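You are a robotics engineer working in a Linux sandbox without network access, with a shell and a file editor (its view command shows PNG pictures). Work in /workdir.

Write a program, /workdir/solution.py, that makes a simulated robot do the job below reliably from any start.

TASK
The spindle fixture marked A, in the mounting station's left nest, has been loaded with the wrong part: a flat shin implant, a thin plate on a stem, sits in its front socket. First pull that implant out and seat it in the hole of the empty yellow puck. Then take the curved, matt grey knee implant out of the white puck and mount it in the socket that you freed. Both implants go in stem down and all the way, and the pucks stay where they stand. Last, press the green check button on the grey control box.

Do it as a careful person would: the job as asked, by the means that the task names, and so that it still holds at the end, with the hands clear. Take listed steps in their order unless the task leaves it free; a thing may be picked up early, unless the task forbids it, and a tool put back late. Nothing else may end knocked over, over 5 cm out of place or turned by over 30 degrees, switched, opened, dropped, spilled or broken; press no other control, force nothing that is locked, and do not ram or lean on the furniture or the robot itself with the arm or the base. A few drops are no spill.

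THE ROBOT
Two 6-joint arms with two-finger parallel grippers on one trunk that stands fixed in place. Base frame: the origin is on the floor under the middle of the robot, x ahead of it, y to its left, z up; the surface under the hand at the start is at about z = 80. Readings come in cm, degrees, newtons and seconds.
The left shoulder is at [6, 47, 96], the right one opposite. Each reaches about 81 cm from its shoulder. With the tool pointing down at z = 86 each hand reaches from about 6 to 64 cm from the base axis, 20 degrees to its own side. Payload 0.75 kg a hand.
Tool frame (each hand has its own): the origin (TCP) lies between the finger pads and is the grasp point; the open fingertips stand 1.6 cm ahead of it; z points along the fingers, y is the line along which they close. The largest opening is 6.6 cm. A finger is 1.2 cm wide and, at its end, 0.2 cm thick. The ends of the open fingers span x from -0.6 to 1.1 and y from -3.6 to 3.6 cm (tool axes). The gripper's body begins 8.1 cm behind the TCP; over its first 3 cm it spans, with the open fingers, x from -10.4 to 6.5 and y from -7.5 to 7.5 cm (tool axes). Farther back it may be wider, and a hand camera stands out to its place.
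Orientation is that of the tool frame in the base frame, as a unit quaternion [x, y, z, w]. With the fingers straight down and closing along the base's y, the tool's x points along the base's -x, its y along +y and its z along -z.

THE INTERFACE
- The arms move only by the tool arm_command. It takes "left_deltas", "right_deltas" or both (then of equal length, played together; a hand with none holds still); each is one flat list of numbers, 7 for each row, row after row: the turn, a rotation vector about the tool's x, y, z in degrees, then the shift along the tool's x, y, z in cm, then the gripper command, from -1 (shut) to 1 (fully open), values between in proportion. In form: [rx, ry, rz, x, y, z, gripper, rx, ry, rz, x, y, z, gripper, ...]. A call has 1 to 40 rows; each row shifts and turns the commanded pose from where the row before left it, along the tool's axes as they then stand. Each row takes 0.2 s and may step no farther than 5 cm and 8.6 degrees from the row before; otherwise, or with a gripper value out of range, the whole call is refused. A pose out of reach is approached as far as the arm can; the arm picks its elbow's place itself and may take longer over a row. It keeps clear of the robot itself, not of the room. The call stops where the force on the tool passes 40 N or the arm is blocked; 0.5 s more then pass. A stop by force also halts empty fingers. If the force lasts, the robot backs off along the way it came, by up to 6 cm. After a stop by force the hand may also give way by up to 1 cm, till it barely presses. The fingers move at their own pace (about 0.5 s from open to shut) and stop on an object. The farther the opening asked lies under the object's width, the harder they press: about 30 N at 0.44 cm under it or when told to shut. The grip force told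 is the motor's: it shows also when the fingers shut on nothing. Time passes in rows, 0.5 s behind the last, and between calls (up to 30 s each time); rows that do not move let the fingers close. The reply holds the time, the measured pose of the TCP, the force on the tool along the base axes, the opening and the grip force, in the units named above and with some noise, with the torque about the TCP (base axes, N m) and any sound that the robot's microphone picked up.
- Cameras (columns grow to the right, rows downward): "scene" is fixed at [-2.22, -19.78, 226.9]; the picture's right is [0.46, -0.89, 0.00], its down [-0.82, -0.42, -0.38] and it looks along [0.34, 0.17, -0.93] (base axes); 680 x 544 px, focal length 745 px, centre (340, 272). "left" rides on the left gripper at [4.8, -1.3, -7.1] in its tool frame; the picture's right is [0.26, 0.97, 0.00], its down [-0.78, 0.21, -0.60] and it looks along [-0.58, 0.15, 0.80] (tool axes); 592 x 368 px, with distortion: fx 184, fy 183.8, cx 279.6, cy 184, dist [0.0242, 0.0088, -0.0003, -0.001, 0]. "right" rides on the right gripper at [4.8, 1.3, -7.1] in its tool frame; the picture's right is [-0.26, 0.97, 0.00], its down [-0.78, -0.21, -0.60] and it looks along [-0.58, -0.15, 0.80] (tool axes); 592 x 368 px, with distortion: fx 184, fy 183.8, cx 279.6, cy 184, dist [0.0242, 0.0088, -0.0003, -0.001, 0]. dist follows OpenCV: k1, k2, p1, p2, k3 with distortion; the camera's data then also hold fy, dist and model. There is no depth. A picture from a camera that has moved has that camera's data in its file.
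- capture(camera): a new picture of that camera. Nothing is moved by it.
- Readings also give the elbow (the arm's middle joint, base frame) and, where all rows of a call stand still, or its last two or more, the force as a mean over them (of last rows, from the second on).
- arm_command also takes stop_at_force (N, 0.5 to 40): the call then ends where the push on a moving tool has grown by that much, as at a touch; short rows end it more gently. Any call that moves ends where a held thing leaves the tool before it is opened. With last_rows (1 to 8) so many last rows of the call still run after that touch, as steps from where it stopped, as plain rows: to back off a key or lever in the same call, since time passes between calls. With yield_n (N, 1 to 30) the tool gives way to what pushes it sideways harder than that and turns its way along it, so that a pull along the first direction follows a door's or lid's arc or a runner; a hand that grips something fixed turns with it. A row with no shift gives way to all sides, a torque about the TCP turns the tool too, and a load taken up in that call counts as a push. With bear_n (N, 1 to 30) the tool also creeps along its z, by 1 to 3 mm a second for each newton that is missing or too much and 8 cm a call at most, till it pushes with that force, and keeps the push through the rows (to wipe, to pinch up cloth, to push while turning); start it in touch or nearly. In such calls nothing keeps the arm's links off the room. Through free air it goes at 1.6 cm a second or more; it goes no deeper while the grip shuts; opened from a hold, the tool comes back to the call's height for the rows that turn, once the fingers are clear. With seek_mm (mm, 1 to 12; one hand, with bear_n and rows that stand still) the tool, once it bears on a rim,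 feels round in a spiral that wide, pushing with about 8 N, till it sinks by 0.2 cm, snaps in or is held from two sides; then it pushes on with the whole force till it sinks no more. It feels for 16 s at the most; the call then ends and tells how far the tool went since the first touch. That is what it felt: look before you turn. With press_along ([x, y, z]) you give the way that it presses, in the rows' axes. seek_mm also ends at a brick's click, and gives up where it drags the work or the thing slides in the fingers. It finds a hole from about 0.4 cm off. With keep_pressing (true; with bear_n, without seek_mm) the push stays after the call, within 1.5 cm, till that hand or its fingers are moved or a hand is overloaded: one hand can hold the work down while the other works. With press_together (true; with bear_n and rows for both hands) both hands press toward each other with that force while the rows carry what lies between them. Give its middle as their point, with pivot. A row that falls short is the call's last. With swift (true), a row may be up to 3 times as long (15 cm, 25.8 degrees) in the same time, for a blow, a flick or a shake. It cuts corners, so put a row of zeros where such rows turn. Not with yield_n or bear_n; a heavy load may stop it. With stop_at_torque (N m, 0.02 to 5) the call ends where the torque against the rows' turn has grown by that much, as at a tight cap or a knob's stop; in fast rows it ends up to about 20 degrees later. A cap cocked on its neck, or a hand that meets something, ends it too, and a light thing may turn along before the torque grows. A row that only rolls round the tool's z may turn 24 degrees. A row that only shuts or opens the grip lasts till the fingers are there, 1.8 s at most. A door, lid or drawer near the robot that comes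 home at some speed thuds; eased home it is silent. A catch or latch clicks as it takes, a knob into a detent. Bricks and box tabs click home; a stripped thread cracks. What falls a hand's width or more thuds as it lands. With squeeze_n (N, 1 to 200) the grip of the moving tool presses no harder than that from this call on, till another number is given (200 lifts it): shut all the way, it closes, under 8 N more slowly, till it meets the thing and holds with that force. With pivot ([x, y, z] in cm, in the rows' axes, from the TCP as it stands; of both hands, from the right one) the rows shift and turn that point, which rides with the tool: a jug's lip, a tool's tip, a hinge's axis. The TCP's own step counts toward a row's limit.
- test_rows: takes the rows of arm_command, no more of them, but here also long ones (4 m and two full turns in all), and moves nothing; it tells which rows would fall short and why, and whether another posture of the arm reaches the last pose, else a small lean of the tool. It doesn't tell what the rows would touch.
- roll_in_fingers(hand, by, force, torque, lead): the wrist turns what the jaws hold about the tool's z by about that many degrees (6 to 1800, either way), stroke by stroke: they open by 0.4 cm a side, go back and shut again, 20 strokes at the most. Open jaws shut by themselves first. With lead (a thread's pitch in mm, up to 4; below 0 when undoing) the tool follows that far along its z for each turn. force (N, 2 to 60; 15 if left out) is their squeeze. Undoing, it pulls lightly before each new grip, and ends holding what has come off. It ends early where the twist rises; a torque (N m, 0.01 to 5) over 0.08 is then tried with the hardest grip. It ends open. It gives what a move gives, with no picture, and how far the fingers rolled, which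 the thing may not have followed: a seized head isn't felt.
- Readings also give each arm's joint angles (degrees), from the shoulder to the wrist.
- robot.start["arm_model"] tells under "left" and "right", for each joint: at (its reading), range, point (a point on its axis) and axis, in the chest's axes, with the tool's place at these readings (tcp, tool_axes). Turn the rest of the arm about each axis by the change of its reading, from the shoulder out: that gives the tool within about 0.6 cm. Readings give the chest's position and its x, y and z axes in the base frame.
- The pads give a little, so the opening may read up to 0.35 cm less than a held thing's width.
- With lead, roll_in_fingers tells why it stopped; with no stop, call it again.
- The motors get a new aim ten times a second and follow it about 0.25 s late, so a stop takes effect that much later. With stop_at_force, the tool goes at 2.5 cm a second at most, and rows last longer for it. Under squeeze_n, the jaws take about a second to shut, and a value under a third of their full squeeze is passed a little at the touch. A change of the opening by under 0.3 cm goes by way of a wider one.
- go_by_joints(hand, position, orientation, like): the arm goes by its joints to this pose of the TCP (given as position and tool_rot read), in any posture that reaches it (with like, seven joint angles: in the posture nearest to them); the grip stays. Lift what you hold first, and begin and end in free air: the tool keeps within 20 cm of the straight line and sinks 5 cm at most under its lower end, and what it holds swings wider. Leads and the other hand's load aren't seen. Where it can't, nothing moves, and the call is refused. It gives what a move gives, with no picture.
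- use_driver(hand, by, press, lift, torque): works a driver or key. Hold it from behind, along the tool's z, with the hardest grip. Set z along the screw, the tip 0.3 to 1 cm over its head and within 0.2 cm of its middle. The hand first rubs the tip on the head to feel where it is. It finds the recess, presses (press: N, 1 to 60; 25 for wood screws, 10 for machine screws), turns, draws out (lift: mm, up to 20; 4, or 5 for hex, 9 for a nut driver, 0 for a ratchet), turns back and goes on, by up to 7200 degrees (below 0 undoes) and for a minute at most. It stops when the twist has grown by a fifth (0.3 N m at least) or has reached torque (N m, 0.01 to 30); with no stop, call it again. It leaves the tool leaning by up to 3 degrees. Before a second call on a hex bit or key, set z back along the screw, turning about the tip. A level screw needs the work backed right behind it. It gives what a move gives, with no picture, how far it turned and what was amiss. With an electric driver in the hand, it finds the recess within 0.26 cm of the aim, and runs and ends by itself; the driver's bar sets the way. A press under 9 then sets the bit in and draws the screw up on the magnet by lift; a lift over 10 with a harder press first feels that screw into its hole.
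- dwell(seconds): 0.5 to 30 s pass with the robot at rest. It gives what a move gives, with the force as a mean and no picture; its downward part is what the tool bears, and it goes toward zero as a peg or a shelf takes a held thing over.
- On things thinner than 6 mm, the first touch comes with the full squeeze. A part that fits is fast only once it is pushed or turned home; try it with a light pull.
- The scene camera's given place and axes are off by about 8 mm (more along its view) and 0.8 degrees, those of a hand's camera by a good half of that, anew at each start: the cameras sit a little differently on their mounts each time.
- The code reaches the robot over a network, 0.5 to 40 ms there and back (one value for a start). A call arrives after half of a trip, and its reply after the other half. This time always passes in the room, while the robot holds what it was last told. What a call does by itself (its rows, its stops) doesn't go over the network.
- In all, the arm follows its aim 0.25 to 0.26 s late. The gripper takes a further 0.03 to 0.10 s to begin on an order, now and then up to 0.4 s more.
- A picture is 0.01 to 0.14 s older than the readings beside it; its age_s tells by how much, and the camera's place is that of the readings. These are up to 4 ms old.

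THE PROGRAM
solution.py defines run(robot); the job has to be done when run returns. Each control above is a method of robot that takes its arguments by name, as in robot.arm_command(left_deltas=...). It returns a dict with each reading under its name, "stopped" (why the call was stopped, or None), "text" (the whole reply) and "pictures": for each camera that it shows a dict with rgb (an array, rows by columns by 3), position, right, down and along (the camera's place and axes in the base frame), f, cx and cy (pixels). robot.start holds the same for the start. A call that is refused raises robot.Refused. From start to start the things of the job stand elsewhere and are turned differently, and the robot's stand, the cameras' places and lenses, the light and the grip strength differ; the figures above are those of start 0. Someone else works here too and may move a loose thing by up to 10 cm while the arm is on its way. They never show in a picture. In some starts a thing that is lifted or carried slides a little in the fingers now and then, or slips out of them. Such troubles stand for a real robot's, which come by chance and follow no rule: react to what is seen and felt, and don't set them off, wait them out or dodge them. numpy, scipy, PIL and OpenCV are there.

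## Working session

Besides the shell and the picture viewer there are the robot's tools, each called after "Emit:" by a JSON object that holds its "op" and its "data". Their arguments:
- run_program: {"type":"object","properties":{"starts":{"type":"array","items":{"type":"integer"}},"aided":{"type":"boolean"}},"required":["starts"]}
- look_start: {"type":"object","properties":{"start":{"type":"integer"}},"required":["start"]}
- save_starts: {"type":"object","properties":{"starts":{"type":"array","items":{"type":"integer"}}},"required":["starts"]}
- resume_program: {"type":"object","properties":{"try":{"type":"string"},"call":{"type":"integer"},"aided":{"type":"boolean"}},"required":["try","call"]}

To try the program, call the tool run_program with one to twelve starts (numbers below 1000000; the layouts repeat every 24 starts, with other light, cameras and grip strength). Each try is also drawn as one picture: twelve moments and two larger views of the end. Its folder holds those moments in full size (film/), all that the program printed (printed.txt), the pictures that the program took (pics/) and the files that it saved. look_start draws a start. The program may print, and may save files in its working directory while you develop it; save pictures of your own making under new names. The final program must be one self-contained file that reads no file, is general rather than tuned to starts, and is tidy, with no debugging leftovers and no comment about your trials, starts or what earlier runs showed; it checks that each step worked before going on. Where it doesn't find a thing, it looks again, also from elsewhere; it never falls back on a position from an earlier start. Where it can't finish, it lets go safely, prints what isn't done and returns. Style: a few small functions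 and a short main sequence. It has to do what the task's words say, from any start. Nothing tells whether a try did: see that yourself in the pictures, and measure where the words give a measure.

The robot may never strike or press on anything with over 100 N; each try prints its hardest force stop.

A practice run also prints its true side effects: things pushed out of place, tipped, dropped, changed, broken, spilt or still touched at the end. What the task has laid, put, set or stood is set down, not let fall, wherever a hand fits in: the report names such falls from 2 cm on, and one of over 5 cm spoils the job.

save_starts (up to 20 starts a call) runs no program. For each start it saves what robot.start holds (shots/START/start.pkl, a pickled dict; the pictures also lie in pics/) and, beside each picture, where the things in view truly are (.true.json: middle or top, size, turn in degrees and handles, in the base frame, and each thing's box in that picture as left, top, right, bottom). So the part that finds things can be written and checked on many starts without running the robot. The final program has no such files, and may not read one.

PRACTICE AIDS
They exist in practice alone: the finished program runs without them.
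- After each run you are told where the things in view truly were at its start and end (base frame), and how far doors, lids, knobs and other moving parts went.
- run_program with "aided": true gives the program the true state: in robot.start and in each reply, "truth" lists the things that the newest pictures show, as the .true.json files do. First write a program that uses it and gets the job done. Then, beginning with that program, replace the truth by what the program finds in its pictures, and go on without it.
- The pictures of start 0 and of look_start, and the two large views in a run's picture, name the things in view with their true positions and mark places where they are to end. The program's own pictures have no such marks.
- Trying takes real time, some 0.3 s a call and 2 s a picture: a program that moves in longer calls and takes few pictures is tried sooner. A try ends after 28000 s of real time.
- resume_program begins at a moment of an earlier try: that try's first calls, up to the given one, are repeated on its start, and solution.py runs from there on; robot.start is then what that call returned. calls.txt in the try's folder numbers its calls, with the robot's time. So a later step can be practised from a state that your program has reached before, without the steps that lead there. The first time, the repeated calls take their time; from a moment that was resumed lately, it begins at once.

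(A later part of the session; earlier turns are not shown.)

```bash
cd /workdir && cat arm.py dev.py
```

```text
def heading(yaw, pitch, roll=0.0, position=(0, 0, 0)):
    """Tool pose that points along yaw and down by pitch; with no roll, its camera hangs underneath."""
    T = pose(position)
    T[:3, :3] = Rotation.from_euler('ZYX', [yaw, pitch, roll], degrees=True).as_matrix() @ [[0, 0, 1], [0, 1, 0], [-1, 0, 0]]
    return T


def difference(A, B):
    """Shift and turn from pose A to pose B, along the base axes."""
    return np.r_[B[:3, 3] - A[:3, 3], turn_of(B @ inv(A))]


class Unfinished(Exception):
    """A step cannot be done."""


WRIST = np.array([0.0, 0.0, -20.0])


class Hand:
    """One arm and its gripper. Poses are those of the fingers where the hand's camera sees them."""

    def __init__(self, robot, side):
        self.robot, self.side, self.opening = robot, side, 1.0
        self.model, self.chest = robot.start['arm_model'][side], np.array(robot.start['chest position'])
        self.joints = [i for i, axis in enumerate(self.model['axis']) if any(axis)]
        self.limits = np.array(self.model['range'])[self.joints].T
        self.bend = self.mount = self.looked_from = np.eye(4)
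        self.read(robot.start)
        self.aim = self.q.copy()
        # How far a joint's aim must lead it before friction lets it turn: backwards, forwards (degrees).
        self.lead = np.array([[-0.1, -2.1, -0.4, -0.1, -0.2, -0.1], [0.1, 0.0, 0.4, 0.1, 0.1, 0.1]])

    def read(self, reply):
        self.reply, self.gap = reply, reply[self.side + '_finger_gap']
        self.tool = pose(reply[self.side + '_position'], Rotation.from_quat(reply[self.side + '_tool_rot']).as_rotvec(degrees=True))
        self.q = self.inverse(self.tool, np.array(reply[self.side + '_joint angles'])[self.joints])[0]

    @property
    def pose(self):
        return self.tool @ self.bend

    def forward(self, q):
        """Tool pose at these joint angles, and its Jacobian."""
        T, axes, points = pose(self.chest), [], []
        for angle, i in zip(q, self.joints):
            axis, point = np.array(self.model['axis'][i]), np.array(self.model['point'][i])
            axes.append(T[:3, :3] @ axis)
            points.append(apply(T, point))
            T = T @ pose(point, (angle - self.model['at'][i]) * unit(axis)) @ pose(-point)
        T = T @ pose(self.model['tcp'], Rotation.from_matrix(np.transpose(self.model['tool_axes'])).as_rotvec(degrees=True))
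        return T, np.vstack([np.radians(np.cross(axes, T[:3, 3] - np.array(points))).T, np.transpose(axes)])

    def inverse(self, tool, q):
        """Joint angles near q for this tool pose, and whether they reach it."""
        for _ in range(25):
            T, J = self.forward(q)
            error = difference(T, tool)
            if np.abs(error).max() < 0.003:
                break
            step = np.linalg.solve(J.T @ J + 1e-4 * np.eye(6), J.T @ error)
            q = np.clip(q + step / max(1, np.abs(step).max() / 15), *self.limits)
        return q, np.abs(error).max() < 0.1

    def plan(self, goal, step, start=None):
        """Joint angles along the straight way to the goal; None if a part of it is out of reach."""
        q = self.q if start is None else start
        begin = self.forward(q)[0]
        way = difference(begin, goal @ inv(self.bend))
        count = int(np.ceil(max(np.linalg.norm(way[:3]) / step, np.linalg.norm(way[3:]) / (2.2 * step), 1)))
        path = []
        for share in np.arange(1, count + 1) / count:
            T = pose(turn=share * way[3:]) @ begin
            T[:3, 3] = begin[:3, 3] + share * way[:3]
            q, reached = self.inverse(T, q)
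            if not reached:
                return None
            path.append(q)
        return path

    def rows(self, aims):
        poses = [self.forward(q)[0] for q in [self.aim] + aims]
        steps = [inv(a) @ b for a, b in zip(poses, poses[1:])]
        return {self.side + '_deltas': [float(v) for T in steps for v in (*turn_of(T), *T[:3, 3], self.opening)]}

    def can_reach(self, *goals):
        path = []
        for goal in goals:
            leg = self.plan(goal, 3.5, path[-1] if path else None)
            if leg is None:
                return False
            path += leg
        return 'fall short' not in self.robot.test_rows(**self.rows(path[::-1][::1 + len(path) // 41][::-1]))['text']

    def send(self, aims, **options):
        """Command these joint angles one after another, with rows between where a step would be too long."""
        wanted, aims = aims, []
        for a, b in zip([self.aim] + wanted, wanted):
            way = difference(self.forward(a)[0], self.forward(b)[0])
            aims += list(np.linspace(a, b, 2 + int(max(np.linalg.norm(way[:3]) / 4.5, np.linalg.norm(way[3:]) / 7.5)))[1:])
        for first in range(0, len(aims), 40):
            self.read(self.robot.arm_command(**self.rows(aims[first:first + 40]), **options))
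            self.aim = aims[first:first + 40][-1]
            if self.reply['stopped']:
                self.aim = self.q.copy()
                return False
        return True

    def follow(self, path, touching=False, **options):
        """Take each joint's slack up before it turns, so that the hand keeps to the path."""
        aims, q, before, lead = [], self.q, self.q, np.clip(self.aim - self.q, *self.lead)
        for following in path:
            turn = (following - q) * (np.abs(following - q) > [0.03, 0.08, 0.08, 0.1, 0.1, 0.1])
            wanted = np.where(turn == 0, lead, np.where(turn > 0, self.lead[1], self.lead[0]))
            if np.abs(wanted - lead).max() > 0.5:
                aims += [q + wanted] * (2 if abs(wanted[1] - lead[1]) > 1 else 1)
            aims.append(following + wanted)
            q, lead = following, wanted
        done = self.send(aims + aims[-1:], **options)
        CTRL.append(dict(side=self.side,before=before,want=q,aim=self.aim,q=self.q,turn=turn,lead=self.lead.copy(),touching=touching,done=done,gap=self.gap,n=len(path)))  #D
        if done and not touching:
            self.learn(np.sign(turn), np.abs(self.q - before) > 0.15)
        return done

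    def learn(self, way, turned):
        """A joint at rest lies within its slack, and one that has just turned lies at the end of it."""
        trail = self.aim - self.q
        end = np.where(way > 0, self.lead[1], self.lead[0])
        self.lead += np.where((way != 0) & (turned | (way * (trail - end) > 0)), 0.5 * (trail - end), 0)

    def move(self, goal, step=2.0, touching=False, **options):
        """Go straight to the goal. The joints' friction alone can stop a call, so a free move gets a slower second try."""
        for pace in (step, step / 2):
            path = self.plan(goal, pace)
            if path is None:
                raise Unfinished('a pose is out of reach')
            if self.follow(path, touching, **options) or touching:
                return

    def swing(self, angle):
        """Turn the whole arm about its shoulder's upright axis, to this reading."""
        self.follow([np.r_[a, self.q[1:]] for a in np.linspace(self.q[0], angle, 2 + int(abs(angle - self.q[0]) / 3))[1:]])

    def grip(self, gap, **options):
        self.opening = gap / 3.3 - 1
        self.send([self.aim] * 4, **options)

    def look(self):
        """A picture from the hand. The station's straight edges in it tell how the hand is truly turned."""
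        view = View(self.robot.capture(camera=self.side)['pictures'][self.side])
        view.camera = self.pose @ self.mount @ inv(self.tool) @ view.camera
        view.cover(whole_fingers(self.gap), self.pose)
        doubt = min(1 + np.linalg.norm(difference(self.looked_from, self.tool)) / 10, 4)
        self.straighten(view, view.levelling_turn(doubt))
        self.looked_from = self.tool
        return view

    def straighten(self, view, turn):
        """The hand and its picture lie turned by this much more, round the wrist, than was thought."""
        before = self.pose
        self.bend = self.bend @ pose(WRIST, turn @ before[:3, :3]) @ pose(-WRIST)
        view.camera = self.pose @ inv(before) @ view.camera
        return self.pose @ inv(before)

    def find_fingers(self):
        view = View(self.robot.capture(camera=self.side)['pictures'][self.side])
        T, share = search(view, fingertips(self.gap), [self.tool], [0.55, 0.55, 0.55, 0.1, 0.1, 0.1], 8000)
        self.mount = pose(-(inv(self.tool) @ T)[:3, 3])
        return share

import pickle, sys
np.set_printoptions(suppress=True, linewidth=220, precision=2)
LOG=[]; CTRL=[]; OUT=open('dev.txt','w')
def say(*a): print(*a,file=OUT,flush=True)
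class Spy:
    def __init__(s,robot): s.r=robot; s.start=robot.start; s.Refused=robot.Refused; s.n=0; s.last=robot.start
    def __getattr__(s,name):
        f=getattr(s.r,name)
        def g(**kw):
            r=f(**kw); s.n+=1
            if name=='capture': LOG.append(dict(n=s.n,cam=kw['camera'],pic=r['pictures'][kw['camera']],last={k:v for k,v in s.last.items() if k not in('pictures','text','truth')},truth=r.get('truth')))
            elif name!='test_rows':
                s.last=r
                extra=[l for l in r['text'].split('\n') if not l.startswith(('t:','left_','right_','chest','right joints','left joints','truth','stops so far'))]
                if extra or r['stopped']: say('   !!',s.n,name,extra)
            return r
        return g
def dump(): pickle.dump(LOG,open('log.pkl','wb')); pickle.dump(CTRL,open('ctrl.pkl','wb'))
def state(h,tag='',goal=None):
    r=h.reply
    say(tag,'#',h.robot.n,'t',r['t'],h.pose[:3,3].round(1),'' if goal is None else difference(goal,h.pose),'F',np.round(r[h.side+'_force']).astype(int),'gap',h.gap,'q',h.q.round().astype(int))

_look=Hand.look
def _spylook(self):
    v=_look(self); LOG[-1].update(camera=v.camera.copy(),hand=self.pose.copy(),gap=self.gap,fits=[]); return v
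Hand.look=_spylook
def note(view,parts,T,share,name=''):
    say('  fit',len(LOG)-1,name,T[:3,3],turn_of(T).round(1),round(share,2))
    LOG[-1].setdefault('fits',[]).append(([(p.points,p.tone,p.weight,p.span) for p in parts],T.copy(),share,np.packbits(view.free)))
def redo(view,hand,change):
    l=LOG[-1]; l.update(camera=view.camera.copy(),hand=hand.pose.copy()); l['fits']=[(f[0],change@f[1],f[2],f[3]) for f in l['fits']]
```

```bash
cd /workdir && cat vis.py models.py
```

```text
from functools import cached_property

import cv2
import numpy as np
from scipy.ndimage import map_coordinates
from scipy.spatial import ConvexHull
from scipy.spatial.transform import Rotation

UP = np.array([0.0, 0.0, 1.0])


def pose(position=(0, 0, 0), turn=(0, 0, 0)):
    """4 x 4 pose from a position and a rotation vector in degrees."""
    T = np.eye(4)
    T[:3, :3], T[:3, 3] = Rotation.from_rotvec(turn, degrees=True).as_matrix(), position
    return T


def inv(T):
    return np.linalg.inv(T)


def apply(T, points):
    return np.asarray(points) @ T[:3, :3].T + T[:3, 3]


def turn_of(T):
    return Rotation.from_matrix(T[:3, :3]).as_rotvec(degrees=True)


def unit(v):
    return v / (np.linalg.norm(v, axis=-1, keepdims=True) + 1e-12)


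class Part:
    """A convex solid. tone: +1 if it looks brighter than what is round it, -1 if darker, 0 if either.

    Edges longer than span only bridge a hollow of the real thing."""

    def __init__(self, points, tone=0, weight=1.0, span=np.inf):
        self.points, self.tone, self.weight, self.span = np.array(points, float), tone, weight, span
        hull = ConvexHull(self.points)
        self.planes = np.unique(hull.equations.round(6), axis=0)
        face, corner = np.nonzero(hull.neighbors > np.arange(len(hull.neighbors))[:, None])
        n1, n2 = hull.equations[face, :3], hull.equations[hull.neighbors[face, corner], :3]
        a, b = (self.points[hull.simplices[face, (corner + k) % 3]] for k in (1, 2))
        real = (np.sum(n1 * n2, 1) < 0.99999) & (np.linalg.norm(b - a, axis=1) < span)
        self.n1, self.n2, self.a, self.b = n1[real], n2[real], a[real], b[real]

    def outline(self, eye, spacing):
        """Rows of point, tangent, outward direction, tone and weight on its silhouette and sharp edges."""
        front1, front2 = (np.sum((eye - self.a) * n, 1) > 0 for n in (self.n1, self.n2))
        sharp = np.sum(self.n1 * self.n2, 1) < 0.5
        shown = np.nonzero((front1 != front2) | (sharp & front1))[0]
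        ends = np.cumsum(np.linalg.norm(self.b - self.a, axis=1)[shown])
        at = np.arange(spacing / 2, ends[-1], spacing)
        i = np.searchsorted(ends, at)
        e = shown[i]
        along = unit(self.b - self.a)[e]
        tone = self.tone * (front1 != front2)[e]
        return np.c_[self.b[e] - along * (ends[i] - at)[:, None], along, unit(self.n1 + self.n2)[e],
                     tone, np.full(len(e), self.weight)]

    def hides(self, points, eye):
        start = points @ self.planes[:, :3].T + self.planes[:, 3] + 0.01
        rate = self.planes[:, :3] @ eye + self.planes[:, 3] + 0.01 - start
        t = -start / np.where(rate == 0, 1e-9, rate)
        return np.where(rate < 0, t, 0).max(1) < np.where(rate >= 0, t, 1).min(1)


def outline(parts, eye, spacing):
    rows = []
    for part in (p for p in parts if p.weight):
        edge = part.outline(eye, spacing)
        for other in (p for p in parts if p is not part):
            edge = edge[~other.hides(edge[:, :3], eye)]
        rows.append(edge)
    return np.vstack(rows)


def disc(radius, z, x=0.0, y=0.0):
    a = np.linspace(0, 2 * np.pi, 48, endpoint=False)
    return np.c_[x + radius * np.cos(a), y + radius * np.sin(a), np.full(48, z)]


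def cylinder(radius, z0, z1, x=0.0, y=0.0, **look):
    return Part(np.vstack([disc(radius, z0, x, y), disc(radius, z1, x, y)]), **look)


def label(x, half_width, z0, z1, y=0.0, **look):
    return Part([[x + dx, y + dy, z] for dx in (0, 0.004) for dy in (-half_width, half_width) for z in (z0, z1)], **look)


class View:
    """A picture with its camera. With further frames, edges count by how many of the frames show them."""

    def __init__(self, picture):
        self.data = picture
        self.frames = [picture['rgb'].astype(np.float32)]
        self.camera = np.eye(4)
        self.camera[:3] = np.transpose([picture[k] for k in ('right', 'down', 'along', 'position')])
        self.free = np.zeros(picture['rgb'].shape[:2], np.uint8)
        self.free[4:-4, 4:-4] = 1

    def project(self, points):
        c = (np.asarray(points) - self.camera[:3, 3]) @ self.camera[:3, :3]
        x, y = (np.clip(c[..., k] / np.maximum(c[..., 2], 0.1), -4, 4) for k in (0, 1))
        k1, k2, p1, p2, _ = self.data.get('dist', [0] * 5)
        r2 = x * x + y * y
        gain = 1 + k1 * r2 + k2 * r2 * r2
        x, y = x * gain + 2 * p1 * x * y + p2 * (r2 + 2 * x * x), y * gain + p1 * (r2 + 2 * y * y) + 2 * p2 * x * y
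        return np.stack([self.data['cx'] + self.data['f'] * x, self.data['cy'] + self.data.get('fy', self.data['f']) * y], -1)

    def rays(self, uv):
        d = self.data
        K = np.array([[d['f'], 0, d['cx']], [0, d.get('fy', d['f']), d['cy']], [0, 0, 1]])
        xy = cv2.undistortPoints(np.reshape(uv, (-1, 1, 2)).astype(float), K, np.array(d.get('dist', [0] * 5), float))[:, 0]
        return np.c_[xy, np.ones(len(xy))] @ self.camera[:3, :3].T

    def levelling_turn(self, doubt):
        """The turn of the camera, of about doubt degrees, that puts the station's straight edges along the base axes."""
        ends = cv2.createLineSegmentDetector().detect(cv2.cvtColor(self.data['rgb'], cv2.COLOR_RGB2GRAY))[0].reshape(-1, 2, 2)
        length = np.linalg.norm(ends[:, 0] - ends[:, 1], axis=1)
        keep = (length > 12) & self.is_free(ends.mean(1))
        planes = unit(np.cross(self.rays(ends[keep, 0]), self.rays(ends[keep, 1])))
        rng, best = np.random.default_rng(0), np.zeros(3)
        for spread, scale in ((doubt + 1, 1.5), (1.5, 0.8), (0.5, 0.5), (0.15, 0.5)):
            turns = best + rng.normal(size=(1500, 3)) * spread
            miss = np.degrees(np.abs(planes @ Rotation.from_rotvec(turns, degrees=True).as_matrix().transpose(0, 2, 1)).min(2))
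            score = np.exp(-0.5 * (miss / scale) ** 2) @ np.minimum(length[keep], 80) - 60 * np.sum((turns / doubt) ** 2, 1)
            best = turns[score.argmax()]
        return best

    def cover(self, parts, T, margin=3):
        """Leave out what these parts hide."""
        for part in parts:
            hull = cv2.convexHull(self.project(apply(T, part.points)).round().astype(np.int32))
            cv2.fillConvexPoly(self.free, hull, 0)
            cv2.polylines(self.free, [hull], True, 0, 2 * margin + 1)
        return self

    @property
    def rgb(self):
        return self.frames[-1]

    def copy(self, frames=None):
        twin = View(self.data)
        twin.camera, twin.free, twin.frames = self.camera, self.free.copy(), frames or self.frames
        return twin

    def edges(self, parts, T, pixels):
        """Samples of the parts' visible edges about that many pixels apart, their places and normals in the picture."""
        eye = apply(inv(T), self.camera[:3, 3])
        middle = np.mean([p.points.mean(0) for p in parts], 0)
        edge = outline(parts, eye, pixels * np.linalg.norm(eye - middle) / self.data['f'])
        uv = self.project(apply(T, edge[:, :3]))
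        along, out = (self.project(apply(T, edge[:, :3] + 0.01 * edge[:, k:k + 3])) - uv for k in (3, 6))
        normal = unit(along[:, ::-1] * [1, -1])
        return edge, uv, normal * np.where(np.sum(normal * out, 1) < 0, -1, 1)[:, None]

    def is_free(self, uv):
        return map_coordinates(self.free, [uv[..., 1], uv[..., 0]], order=0) > 0

    @cached_property
    def edge_layers(self):
        """Its thin edges at three blurs, by the direction in which it brightens (16 layers), then regardless of sign (8)."""
        layers = np.zeros((16, *self.free.shape), np.float32)
        for rgb in self.frames:
            smooth = cv2.GaussianBlur(rgb, None, 0.7)
            gx, gy = cv2.Sobel(smooth, cv2.CV_32F, 1, 0) / 8, cv2.Sobel(smooth, cv2.CV_32F, 0, 1) / 8
            channel = np.argmax(gx ** 2 + gy ** 2, 2)[..., None]
            gx, gy = (np.take_along_axis(g, channel, 2)[..., 0] for g in (gx, gy))
            thin = cv2.Canny((gx * 50).astype(np.int16), (gy * 50).astype(np.int16), 70, 130, L2gradient=True) * self.free > 0
            strength, angle = np.minimum(np.hypot(gx, gy)[thin] / 6, 1), np.arctan2(gy, gx)[thin]
            layers[:, thin] += strength * np.exp(14 * (np.cos(angle - np.arange(16)[:, None] * np.pi / 8) - 1)) / len(self.frames)
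        layers = np.concatenate([layers, layers[:8] + layers[8:]])
        return {blur: np.array([cv2.GaussianBlur(m, None, blur) for m in layers]) for blur in (3.0, 1.8, 1.0)}

    def steps(self, uv, normal, tone, reach):
        """Offset along each normal to the likeliest brightness step, and that step's height per pixel."""
        s = np.arange(-reach - 1, reach + 1.01, 0.5)
        lines = [((uv + side * normal[:, ::-1] * [1, -1])[:, None] + s[:, None] * normal[:, None]).astype(np.float32)
                 for side in (-1.5, -0.75, 0, 0.75, 1.5)]
        across = np.array([np.mean([cv2.remap(rgb, at, None, cv2.INTER_LINEAR) for at in lines], 0) for rgb in self.frames])
        slope = (across[:, :, :-3] - across[:, :, 3:]) / 1.5
        height = np.mean(np.sqrt(np.sqrt(np.mean(slope ** 2, 3)) * (slope.sum(3) * tone[:, None] >= 0)), 0) ** 2
        s, low, mid, high = (s[2:-2][:-1] + 0.25), height[:, :-2], height[:, 1:-1], height[:, 2:]
        merit = np.minimum(mid, 12) * (1 + mid / 200) * (mid >= low) * (mid >= high) * np.exp(-0.5 * (s / (0.6 * reach)) ** 2)
        pick = np.arange(len(uv)), merit.argmax(1)
        shift = 0.25 * (high - low)[pick] / np.maximum((2 * mid - low - high)[pick], 1e-6)
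        return s[pick[1]] + np.clip(shift, -0.25, 0.25), mid[pick] * (merit[pick] > 0)


def matches(view, parts, T, reach):
    edge, uv, normal = view.edges(parts, T, 2.0)
    free = view.is_free(uv)
    edge, uv, normal = edge[free], uv[free], normal[free]
    if len(edge) == 0:
        return edge, uv, normal, np.zeros(0), np.zeros(0)
    offset, height = view.steps(uv, normal, edge[:, 9], reach)
    return edge, uv, normal, offset, np.clip((height - 1) / 4, 0, 1)


def refine(view, parts, T, spread, reaches=(6, 4, 3, 2, 2)):
    """Fit the pose to the picture's edges; spread is how far off T may be (cm and degrees, own axes).

    Returns the pose and the share of the expected edges that the picture shows."""
    x, share = np.zeros(6), 0.0
    for reach in reaches:
        now = T @ pose(x[:3], x[3:])
        edge, uv, normal, offset, trust = matches(view, parts, now, reach)
        if len(edge) < 25:
            return T, 0.0
        J = np.transpose([np.sum((view.project(apply(now @ pose(d[:3], d[3:]), edge[:, :3])) - uv) * normal, 1) / 0.01
                          for d in np.eye(6) * 0.01])
        dx, prior = np.zeros(6), np.diag(4 / np.square(spread))
        for scale in (reach, reach / 2, reach / 4, reach / 4):
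            w = trust * edge[:, 10] / (1 + ((offset - J @ dx) / scale) ** 2) ** 2
            dx = np.linalg.solve(J.T @ (w[:, None] * J) + prior, J.T @ (w * offset) - prior @ x)
        x += dx
        share = np.average(trust * np.exp(-0.5 * ((offset - J @ dx) / 0.7) ** 2), weights=edge[:, 10])
    return T @ pose(x[:3], x[3:]), share


def likely_poses(view, parts, T, spread, count):
    """Of count poses up to twice spread away from T, the few whose edges suit the picture best, with their scores."""
    rng = np.random.default_rng(0)
    edge, _, normal = view.edges(parts, T, 2.0)
    pick = rng.choice(len(edge), 200, p=edge[:, 10] / edge[:, 10].sum())
    edge, normal = edge[pick], normal[pick]
    bins = np.round(np.arctan2(normal[:, 1], normal[:, 0]) / (np.pi / 8)).astype(int) % 16
    layer = np.where(edge[:, 9] == 0, 16 + bins % 8, np.where(edge[:, 9] < 0, bins, (bins + 8) % 16))
    tries = rng.uniform(-2, 2, (count, 6)) * spread
    for blur, layers in view.edge_layers.items():
        turned = edge[:, :3] @ Rotation.from_rotvec(tries[:, 3:], degrees=True).as_matrix().transpose(0, 2, 1)
        uv = view.project(apply(T, turned + tries[:, None, :3])).round().astype(int)
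        u, v = np.clip(uv[..., 0], 0, layers.shape[2] - 1), np.clip(uv[..., 1], 0, layers.shape[1] - 1)
        score = np.sum(layers[layer, v, u] * view.free[v, u], 1) / np.maximum(view.free[v, u].sum(1), 140)
        best = np.argsort(-score)[:40]
        found, places = tries[best], uv[best]
        tries = np.repeat(found, 25, 0) + rng.normal(size=(1000, 6)) * spread * 0.05 * blur * (np.arange(1000) % 25 > 0)[:, None]
    distinct = [0]
    for i in range(40):
        if len(distinct) < 4 and np.abs(places[i] - places[distinct]).max((1, 2)).min() > 3:
            distinct.append(i)
    return [(score[best[i]], T @ pose(found[i, :3], found[i, 3:])) for i in distinct]


def search(view, parts, guesses, spread, count=1500):
    """The best fit of the parts round any of the guessed poses."""
    poses = sorted((p for T in guesses for p in likely_poses(view, parts, T, np.array(spread), count)), key=lambda p: -p[0])
    return max((refine(view, parts, T, spread) for _, T in poses[:6]), key=lambda fit: fit[1])


def coloured_spot(view, tint, places, radius):
    """In a grid of places, the middle of the disc that stands out most by this tint, and by how much it does."""
    uv = view.project(places).astype(np.float32)
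    rgb = cv2.remap(view.rgb, uv, None, cv2.INTER_LINEAR)
    share = np.min(rgb @ np.transpose(tint), 2) / (rgb.mean(2) + 60) * view.is_free(uv)
    cells = radius / np.linalg.norm(places[0, 0] - places[0, 1])
    merit = cv2.GaussianBlur(share, None, 0.6 * cells) - cv2.GaussianBlur(share, None, 2 * cells)
    best = np.unravel_index(merit.argmax(), merit.shape)
    return pose(places[best]), merit[best]


def finger(gap, side, sections, **look):
    """One finger from its cross-sections: (z, x from, x to, y from, y to), y counted from the jaw's face."""
    return Part([[x, side * (gap / 2 + y), z] for z, x0, x1, y0, y1 in sections for x in (x0, x1) for y in (y0, y1)], **look)


def fingertips(gap):
    tip, cut = (1.6, -0.12, 0.87, 0, 0.145), (-1.79, 1.81, 0.38, 2.29)
    return [part for side in (1, -1) for part in (finger(gap, side, [tip, (-3, -1.74, 1.76, 0.43, 2.24)], tone=-1),
                                                  finger(gap, side, [(-2.95, *cut), (-3.05, *cut)], weight=0))]


def whole_fingers(gap):
    return [finger(gap, side, sections) for side in (1, -1) for sections in (
        [(1.6, -0.12, 0.87, 0, 0.145), (-5.5, -2.6, 2.25, 0.6, 3.4)], [(-3.8, -2, 2, 0.4, 2.7), (-5, -2.4, 2.9, 0.5, 3.3), (-6.8, -2.4, 2.9, 0.5, 3.6)])]


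def arch(rows):
    """Points of the knee implant from their angle over its front (degrees), y and radius."""
    angle, y, radius = np.transpose(rows)
    return np.c_[-0.02 - radius * np.cos(np.radians(angle)), y, 4.9 + radius * np.sin(np.radians(angle))]


def knee_body():
    profile = (-0.6, 2.54), (0.6, 2.67), (1.2, 2.82), (1.8, 2.86), (2.35, 2.86), (2.7, 2.81), (2.92, 2.66), (2.98, 2.46)
    half = arch([(a, y, r) for a in range(0, 181, 10) for y, r in profile if y > 1 or a < 130]
                + [(-15, 0.8 * y, r - 0.2) for y, r in profile]
                + [(a, 1.9 + y, 2.51) for a, w in ((188, 0.88), (193, 0.68), (196, 0.35)) for y in (-w, w)])
    front = arch([(-31.3, 1.36, 2.7), (-29.1, 1.82, 2.7), (-25, 2.18, 2.69), (-20, 2.49, 2.65), (-10, 2.82, 2.58),
                  (0, 2.97, 2.54), (8, 2.8, 2.46), (-20, 1.8, 2.8), (-10, 2.3, 2.8), (-15, 2, 2.2)])
    return [Part(half, span=1.9), Part(half * [1, -1, 1], span=1.9), Part(np.vstack([front, front * [1, -1, 1]]))]


def plate():
    rim = disc(1, 0)[:, :2]
    rim = np.sign(rim) * np.abs(rim) ** 0.88 * [2.33, 3.44]
    return Part(np.vstack([np.c_[rim, np.full(48, z)] for z in (4.7, 5.23)]))


def stem(length):
    """A stem, and the line where its dark chamfer begins."""
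    return [Part(np.vstack([disc(0.48, 0), disc(0.6, 0.2), disc(0.6, length)]), weight=2),
            Part(np.vstack([disc(0.6, 0.2), disc(0.3, 0.5)]), tone=1, weight=2)]


def moved(parts, T, **look):
    return [Part(apply(T, p.points), **{'tone': p.tone, 'weight': p.weight, 'span': p.span, **look}) for p in parts]


# Holders have their origin in the middle of the hole's mouth, implants at the stem's tip; z is up, x leads away.
DEPTH = 2.6
SEATED = pose([0, 0, -DEPTH])
PUCK = [cylinder(4.6, -4.37, -2.7), Part(np.vstack([disc(4.58, -2.7), disc(4.45, -2.56)])),
        Part(np.vstack([disc(1.585, -2.56), disc(1.585, -0.07), disc(1.52, 0)]), weight=2)]
FIXTURE = [part for x, y in ((0, 0), (8.25, 4.76), (8.25, -4.76))
           for part in (cylinder(1.23, -2.53, -0.02, x, y, weight=2), cylinder(1.235, -7, -2.53, x, y))] + [
    cylinder(1.38, -3.39, 11.95, 5.52), cylinder(7.5, -12, -5.6, 5.52, weight=0), cylinder(4.8, 24, 27, 5.52, weight=0),
    Part(np.vstack([disc(1.6, 11.95, 5.52), disc(4, 12.67, 5.52), disc(4, 22.93, 5.52)]), tone=-1),
    label(-1.32, 0.45, -4.52, -3.31, tone=1, weight=4), label(1.19, 0.82, 19.14, 21.18, tone=1, weight=3)]
PANEL = [cylinder(1.31, -1.07, 0, weight=2), cylinder(1.31, -1.07, 0, 0, 5.5, weight=2), cylinder(2.05, 1.53, 2.72, 1, 17.8),
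         cylinder(1.05, -1.07, 1.53, 1, 17.8, tone=-1), cylinder(2.94, -1.08, -1.07, 1, 17.8)]
MOUTH = [cylinder(1.0, -4, 0)]
KNEE = knee_body() + stem(5.5)
SHIN = [plate(), *stem(3.6),
        Part(np.vstack([disc(0.6, 3.3), disc(0.95, 4.7), [[0.6, 1.7, 4.7], [0.6, -1.7, 4.7]]]), weight=0)]
```

```bash
cd /workdir && cat ik2.py; echo ------; cat rep.py; echo ------; cat dbg.py | head -80; echo -----; tail -40 runs/027_start28/dev.txt | cut -c1-230; cat runs/027_start28/calls.txt | tail -30 | cut -c1-200
```

```text
from dbg import *
exec(open('arm.py').read())
class R: start=load(0)
h=Hand(R,'right')
G=pose([0,0,4.9])@heading(0,20)@pose([0.2,0,-2.0])
def reach(goals,q):
    for g in goals:
        p=h.plan(g,3,q)
        if p is None: return None
        q=p[-1]
    return q
for s in ((69.5,-19),(69.5,-14),(69.5,-24),(74.5,-24),(74.5,-19),(74.5,-14)):
    print(s)
    for yaw in (0,10,20,30):
        out=[]
        for rot in (0,-10):
          for z in (2.3,):
            g=pose([*s,105.6+z],[0,0,yaw])@pose(turn=[0,rot,0])@G
            q=reach([pose([-15,0,5])@g,g],h.q)
            if q is None: out.append('--'); continue
            J=h.forward(q)[1]; F=np.linalg.solve(J.T*1.0,np.array([1,1.5,1,.3,.3,.3]))
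            out.append(f'{q.round().astype(int)} {np.abs(np.linalg.inv(J.T)[:3]@np.diag([1,2,1.5,.3,.3,.3])).sum(1).round(1)}')
        print('  ',yaw,out)
print(h.limits)
for p in ((44,-11),(44,-6),(49,-16),(40,-30),(45,-30)):
  for yaw in (0,20):
    g=pose([*p,92],[0,0,yaw])@G; g2=pose(g[:3,3])@heading(yaw,78)
    print(p,yaw,reach([g],h.q),reach([g,g2],h.q))
------
import sys,re,glob
from dbg import *
def errs(d):
    L=pickle.load(open(d+'/log.pkl','rb')); out={}; FX=[t for l in L if l['truth'] for t in l['truth'] if t['name']=='fixture A socket 1'][:1]
    for i,l in enumerate(L):
        if 'tip' not in l or not l['truth']: continue
        th={t['name']:t for t in FX+l['truth']}; shin=l['name'][0]=='s'
        t=th.get('flat shin implant' if shin else 'matt knee implant'); h=th.get('yellow puck socket' if shin else 'fixture A socket 1')
        if not t or not h: continue
        R=pose(turn=[0,0,l['yaw']])[:3,:3]; m=[-0.15,0,2.6] if shin else [0,0,3.9]
        est=apply(l['tip'],m)-l['hole'][:3,3]; tr=np.array(t['centre'])-np.array(h['top'])-[0,0,2.6]
        out.setdefault(l['name'][:4],[]).append(np.r_[i,l['place'],(est-tr)@R,t['tilt'],np.degrees(np.arccos(min(1,l['tip'][2,2]))),tr@R-m,(l['tip'][:3,3]-l['hole'][:3,3])@R])
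    return {k:np.array(v) for k,v in out.items()}
if __name__=='__main__':
  for d in sorted(glob.glob(f'runs/{sys.argv[1]}_start*'),key=lambda p:int(p.split('start')[1])):
    try: txt=open(d+'/dev.txt').read()
    except Exception as e: print(d,e); continue
    pecks=[len(re.findall(r'^put \[[^\]]*-0\.9 *\].*gap '+g,txt,re.M)) for g in ('0','[56]')]
    print(d[5:],'pecks',pecks,'t',open(d+'/calls.txt').read().split('\n')[-2].split()[1],[l[:100] for l in txt.split('\n') if re.search('!!|UNF|LOST|REHANG',l) and 'click' not in l])
    if len(sys.argv)>2:
        for l in txt.split('\n'):
            if re.match('SEEN|MEAS',l): print('     ',re.sub(' +',' ',l).replace(' implant',''))
    for k,v in errs(d).items():
        v=v[np.abs(v[:,3]-0.6)<0.01]
        if len(v): print('     ',k,len(v),'bias',v[:,4:7].mean(0),'sd',v[:,4:7].std(0),'tilt',v[:,7].max())
------
from util import *
from vis import *
np.set_printoptions(suppress=True, linewidth=220, precision=2)
def tool_of(l,side='right'):
    T=np.eye(4); T[:3,:3]=Rotation.from_quat(l[side+'_tool_rot']).as_matrix(); T[:3,3]=l[side+'_position']; return T
def overlay(view,items,k=3,box=None,flip=True,gamma=0.8):
    im=cv2.resize((255*(view.rgb/255)**gamma).astype(np.uint8),None,fx=k,fy=k,interpolation=cv2.INTER_CUBIC)
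    allp=[]
    for parts,T in items:
        edge,uv,normal,off,tr=matches(view,parts,T,2)
        for p,o,t in zip(uv,off,tr):
            q=((p+0.5)*k-0.5); allp.append(q)
            cv2.circle(im,(int(round(q[0])),int(round(q[1]))),1,(0,255,0) if t*np.exp(-.5*(o/.7)**2)>.5 else (255,0,0),-1)
    if box is not None:
        allp=np.array(allp); c=(allp.min(0)+allp.max(0))/2 if len(allp) else np.array(im.shape[1::-1])/2
        im=cv2.getRectSubPix(im,box,(float(round(c[0])),float(round(c[1]))))
    return im[::-1,::-1] if flip else im
exec(open('/workdir/models.py').read())
def levelled(l,side='right',pivot=0.0,off=(0,0,0)):
    v=View(l['pic']); tool=tool_of(l['last'],side); v.cover(whole_fingers(l['last'][side+'_finger_gap']),tool@pose(off),6)
    turn=v.levelling_turn(5); c=apply(tool,[0,0,-pivot])
    B=pose(c,turn)@pose(-c); v.camera=B@v.camera; v.tool=B@tool; v.turn=turn
    return v
def relog(l):
    v=View(l['pic']); v.camera=l['camera']; v.cover(whole_fingers(l['gap']),l['hand']); return v
def upright_im(l,im):
    d=l['camera'][:3,:3].T@[0,0,-1.]; k=int(round(np.degrees(np.arctan2(d[0],d[1]))/90))
    return np.ascontiguousarray(np.rot90(im,-k))
def sheet(run,idx,k=2.5,box=(500,500),n=4,name='a.png',centre=None,plain=False):
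    L=pickle.load(open(f'/workdir/runs/{run}/log.pkl','rb')); ims=[]
    for i in idx:
        l=L[i]; v=View(l['pic']); v.camera=l.get('camera',v.camera); fits=[] if plain else l.get('fits',[])
        im=overlay(v,[],k,None,flip=False)
        for parts,T,sh,free in fits:
            v.free=np.unpackbits(free).reshape(v.free.shape)
            edge,uv,normal,off,tr=matches(v,[Part(*p) for p in parts],T,2)
            for p,o,t in zip(uv,off,tr):
                q=((p+0.5)*k-0.5); cv2.circle(im,(int(round(q[0])),int(round(q[1]))),1,(0,255,0) if t*np.exp(-.5*(o/.7)**2)>.5 else (255,0,0),-1)
        if box:
            c=v.project(apply(l['hand'],centre or [0,0,3]))*k
            im=cv2.getRectSubPix(im,box,(float(round(c[0])),float(round(c[1]))))
        if 'camera' in l: im=upright_im(l,im)
        cv2.putText(im,f'{i} '+' '.join(f'{f[2]:.2f}' for f in fits),(5,20),0,0.6,(255,255,0),2); ims.append(im)
    H,W=(max(i.shape[k] for i in ims) for k in (0,1))
    save(grid([np.pad(i,((0,H-i.shape[0]),(0,W-i.shape[1]),(0,0))) for i in ims],n),name)
-----
  find fixture [ 68.71 -19.26 105.75] 0.78
spot fixture [ 68.71 -19.26 105.75]
  find yellow puck [ 33.5 -27.   84.6] [ 33.88 -27.48  84.19] 0.89
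spot yellow puck [ 33.88 -27.48  84.19]
  find white puck [ 43.42 -11.42  84.64] 0.89
spot white puck [ 43.42 -11.42  84.64]
  find control box [61.  34.5 87.4] [61.3  34.61 86.81] 0.91
spot control box [61.3  34.61 86.81]
  fit 3 fixture [ 70.15 -19.47 105.47] [ 0.  0. -0.] 0.75
  fit 4 fixture [ 70.18 -19.46 105.49] [-0.  -0.2  0. ] 0.75
approach 6 # 9 t 16.1 [ 62.3 -17.7 107.6] [-0.06  0.07 -0.13 -0.22  0.3   0.17] F [-14 -11   0] gap 2.61 q [  39   28   86 -114   46   36]
  fit 5 fixture [ 70.22 -19.58 105.48] [-0.  -0.2 -0.2] 0.75
approach 3.2 # 11 t 17.7 [ 65.2 -17.8 107.7] [-0.04 -0.03 -0.07 -0.08  0.14  0.02] F [-16 -10   0] gap 2.61 q [  37   32   79 -113   43   33]
  fit 6 fixture [ 70.21 -19.55 105.46] [-0.  -0.2 -0. ] 0.74
approach 1.5 # 13 t 19.3 [ 67.  -17.8 107.7] [ 0.06  0.02 -0.05 -0.29  0.    0.11] F [-17 -11  -1] gap 2.61 q [  35   34   74 -112   41   31]
  fit 7 fixture [ 70.19 -19.57 105.42] [ 0.1 -0.1  0.1] 0.72
approach 0 # 15 t 20.9 [ 68.5 -17.9 107.7] [ 0.09  0.05 -0.05 -0.38 -0.08 -0.1 ] F [-19 -11   0] gap 2.61 q [  34   37   70 -111   40   29]
lift # 18 t 25.0 [ 68.6 -17.8 108.3] [ 0.14  0.07 -0.93 -0.57  0.48 -0.05] F [ -5  -1 -10] gap 0.52 q [  34   37   68 -108   39   25]
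lift # 20 t 26.9 [ 68.5 -17.8 111. ] [ 0.03  0.   -0.27 -0.21  0.28 -0.12] F [-1  0 -9] gap 0.52 q [  34   35   66 -104   38   20]
lift # 22 t 28.4 [ 68.5 -17.9 112.7] [ 0.02 -0.04 -0.    0.07  0.1  -0.18] F [-1  0 -8] gap 0.52 q [  34   35   64 -100   37   16]
LOST the yellow puck is out of reach
  find yellow puck [65.    9.75 84.6 ] [64.57  9.   84.81] 0.0
  find yellow puck [ 33.75 -26.75  84.6 ] [ 33.94 -27.36  84.4 ] 0.87
spot yellow puck [ 33.94 -27.36  84.4 ]
LOST the yellow puck is out of reach
  find yellow puck [ 24.  -65.   84.6] [ 23.57 -65.75  84.81] 0.0
  find yellow puck [ 33.5 -27.   84.6] [ 33.76 -27.41  84.16] 0.89
spot yellow puck [ 33.76 -27.41  84.16]
LOST the yellow puck is out of reach
  find yellow puck [ 24.  -65.   84.6] [ 23.57 -65.75  84.81] 0.0
  find yellow puck [ 33.5 -27.   84.6] [ 33.85 -27.5   84.15] 0.89
spot yellow puck [ 33.85 -27.5   84.15]
UNFINISHED the yellow puck is out of reach
34 36.1 s test_rows
35 36.2 s test_rows
36 36.3 s test_rows
37 36.4 s test_rows
38 36.5 s test_rows
39 36.5 s test_rows
40 37.5 s arm_command
41 37.5 s capture
42 39.4 s arm_command
43 39.4 s capture
44 40.3 s test_rows
45 40.4 s test_rows
46 40.5 s test_rows
47 40.5 s test_rows
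48 40.7 s test_rows
49 40.7 s test_rows
50 41.7 s arm_command
51 41.7 s capture
52 43.6 s arm_command
53 43.6 s capture
54 44.7 s test_rows
55 44.8 s test_rows
56 44.9 s test_rows
57 45.0 s test_rows
58 45.1 s test_rows
59 45.1 s test_rows
60 45.2 s capture
61 46.8 s dwell
62 46.8 s capture
63 46.9 s capture
```

```bash
cd /workdir && grep -n -E "MEASURE|REHANG|rehung|lift|yaw" runs/027_start24/dev.txt | cut -c1-230; grep -n "squeeze" runs/027_start24/calls.txt | head -6 | cut -c1-400; cat task_exp4.py | tail -60
```

```text
18:lift # 18 t 26.1 [ 67.1 -15.8 108. ] [ 0.14  0.12 -1.14  0.02  0.84 -0.02] F [ -7  -2 -11] gap 0.52 q [  37   37   69 -114   38   22]
19:lift # 20 t 28.2 [ 67.  -15.5 110.5] [ 0.02  0.36 -0.72 -0.38  1.38  0.87] F [ 1  2 -9] gap 0.52 q [  37   35   67 -111   36   17]
20:lift # 22 t 29.8 [ 66.9 -15.9 112.9] [-0.02  0.    0.19 -0.26 -0.1  -0.05] F [ 1 -1 -8] gap 0.52 q [  37   34   65 -108   37   13]
21:yaw -30
25:MEASURE shin implant [0.39 0.21 0.07] [-0.9  1.1 -7.8] tip [0.1  0.06 0.08] 0.66 0.52
52:lift # 63 t 87.7 [ 41.1 -10.1  87.9] [ 0.    0.   -0.66 -0.62  0.54  0.01] F [  1   6 -13] gap 5.61 q [ 66  33 107 -99  58 133]
53:lift # 65 t 89.6 [ 41.  -10.2  90. ] [-0.13 -0.1  -0.63 -0.67  1.03 -0.09] F [  7  11 -13] gap 5.61 q [ 66  30 108 -97  57 130]
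54:lift # 67 t 91.4 [ 41.  -10.2  91.7] [-0.13 -0.07 -0.4  -0.4   0.61  0.16] F [  3   8 -13] gap 5.61 q [ 66  27 108 -96  57 127]
55:MEASURE knee implant [ 0.23 -0.24 -1.46] [-0.4  9.8 -0.5] tip [-0.82 -0.29 -1.74] 0.4 5.87
57:REHANG
58:rehung # 78 t 111.6 [ 42.5 -23.9  97.2]  F [-17  -7  -7] gap 5.85 q [ 30  28  68   6 100  12]
59:MEASURE knee implant [ 0.43 -0.19 -1.32] [-1.6 13.8 -0.4] tip [-1.05 -0.37 -1.66] 0.44 5.85
61:REHANG
62:rehung # 88 t 131.8 [ 42.4 -24.2  97.1]  F [-18 -11  -8] gap 5.81 q [ 29  28  69   5 100  12]
63:MEASURE knee implant [ 0.4  -0.18 -1.34] [-1.6 14.   0. ] tip [-1.11 -0.35 -1.69] 0.45 5.81
65:REHANG
66:rehung # 98 t 152.0 [ 42.4 -23.6  97.4]  F [-11  -5  -3] gap 5.82 q [ 30  28  68   7 100  12]
67:MEASURE knee implant [ 0.14 -0.22 -1.31] [-2.5  8.   2.9] tip [-0.7  -0.4  -1.55] 0.46 5.82
69:REHANG
70:rehung # 108 t 172.3 [ 42.2 -23.9  97.2]  F [-10  -6  -3] gap 5.8 q [ 30  28  69   6 100  12]
71:MEASURE knee implant [ 0.35 -0.14 -1.33] [-2.1 14.6  0.3] tip [-1.22 -0.36 -1.68] 0.48 5.8
73:REHANG
74:rehung # 118 t 192.4 [ 42.4 -24.   97.1]  F [-9 -4 -4] gap 5.85 q [29 28 69  6 99 12]
75:MEASURE knee implant [ 0.4   0.06 -1.29] [-3.8 11.  -2.6] tip [-0.78 -0.41 -1.58] 0.5 5.85
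77:REHANG
78:rehung # 128 t 212.7 [ 42.1 -23.7  97.3]  F [-12  -8  -5] gap 5.86 q [ 30  28  69   7 100  12]
79:MEASURE knee implant [ 0.49  0.05 -1.27] [-3.4 10.1 -2.3] tip [-0.6  -0.38 -1.54] 0.5 5.86
81:REHANG
82:rehung # 138 t 232.8 [ 42.3 -23.8  97.3]  F [-11  -6  -3] gap 5.83 q [ 30  28  69   6 100  12]
83:MEASURE knee implant [ 0.26 -0.25 -1.63] [-1.8  3.6  3. ] tip [-0.12 -0.33 -1.75] 0.47 5.83
85:REHANG
86:rehung # 148 t 253.2 [ 42.5 -23.8  97.2]  F [-10  -4  -4] gap 5.81 q [ 29  28  68   6 100  12]
87:MEASURE knee implant [ 0.27 -0.21 -1.61] [-1.8  3.2  2.7] tip [-0.06 -0.31 -1.72] 0.49 5.81
89:REHANG
90:rehung # 158 t 273.9 [ 42.5 -23.8  97.3]  F [-18 -11  -8] gap 5.84 q [ 29  28  68   7 100  11]
91:MEASURE knee implant [ 0.25 -0.24 -1.65] [-1.7  3.1  2.4] tip [-0.08 -0.34 -1.76] 0.47 5.84
93:REHANG
94:rehung # 168 t 294.5 [ 42.3 -23.9  97.3]  F [-4 -1 -1] gap 5.86 q [ 30  28  69   6 100  13]
    raise Lost(f'the {holder.name} is out of reach')


def press(hand, panel):
    def over(height):
        return panel.pose @ pose([0, 0, height]) @ heading(0, 60) @ pose([-0.4, 0, -1.6])
    hand.grip(0)
    hand.move(over(8) @ pose([0, 0, -3]), 3)
    panel.track(hand, (FAR,))
    for depth in (1.5, 2, 2.5):
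        for height in (4, 2, 0.8):
            hand.move(over(height), 0.5 if height < 2 else 1.5)
            panel.track(hand)
            state(hand, f'press {height}', over(height))  #D
        hand.move(over(-depth), 0.5, touching=True)
        clicked = 'click' in hand.reply['text']
        hand.move(over(4), 1.5)
        if clicked:
            return
    raise Unfinished('the check button does not click')


def run(robot):
    robot = Spy(robot)  #D
    try:
        right, left = Hand(robot, 'right'), Hand(robot, 'left')
        shin, knee = Shin(), Knee()
        fixture = Holder('fixture', FIXTURE, (60, 80, -40, 5, 105.6), load=shin)
        yellow = Holder('yellow puck', PUCK, (24, 70, -65, 10, 84.6), YELLOW)
        white = Holder('white puck', PUCK, (36, 62, -40, 15, 84.6), load=knee)
        panel = Holder('control box', PANEL, (40, 80, 0, 70, 87.4), GREEN)
        views = [scene_view(robot)]
        for holder in (fixture, yellow, white, panel):
            holder.spot(views)
        right.find_fingers()
        right.look()
        take(right, knee, white, heading(0, 45, 0, [-6, 0, 13]))
        lift(right, 8)
        P=[41,-24,95]
        def tilt(tag):
            right.look(); t=[t for t in LOG[-1]['truth'] if t['name']=='matt knee implant']
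            pitch=np.degrees(np.arctan2(-right.pose[2,2],right.pose[0,2]))
            if not t: say('X',tag,'not seen',right.gap); return 99
            t=t[0]; rot=t['tilt']-pitch+20
            say('X',tag,'pitch',round(pitch),'abs',t['tilt'],'rot',round(rot),'mid',apply(inv(right.pose),t['centre']),right.gap,right.reply['right_grip_force']); return rot
        def ease(n,rows=2):
            right.send([right.aim]*rows,squeeze_n=n); say('   eased',right.gap,right.reply['right_grip_force']); right.send([right.aim]*3,squeeze_n=200)
        for pitches,forces in (((76,90,105,120),(9,)),((76,90,105),(6,)),((76,90,105),(4,)),((76,90),(3,2))):
            right.move(heading(0,20,0,P)); tilt('level'); ease(9); tilt('swung')
            for p in pitches:
                right.move(heading(0,p,0,P)); tilt('turned')
                for n in forces:
                    ease(n); r=tilt(f'eased {n}')
                knee.check_held(right)
                if r<8: break
    except Unfinished as e:
        print('UNFINISHED', e); say('UNFINISHED', e)
        right.look(); robot.dwell(seconds=1); right.look(); robot.capture(camera='scene')
    finally:
        dump()
```

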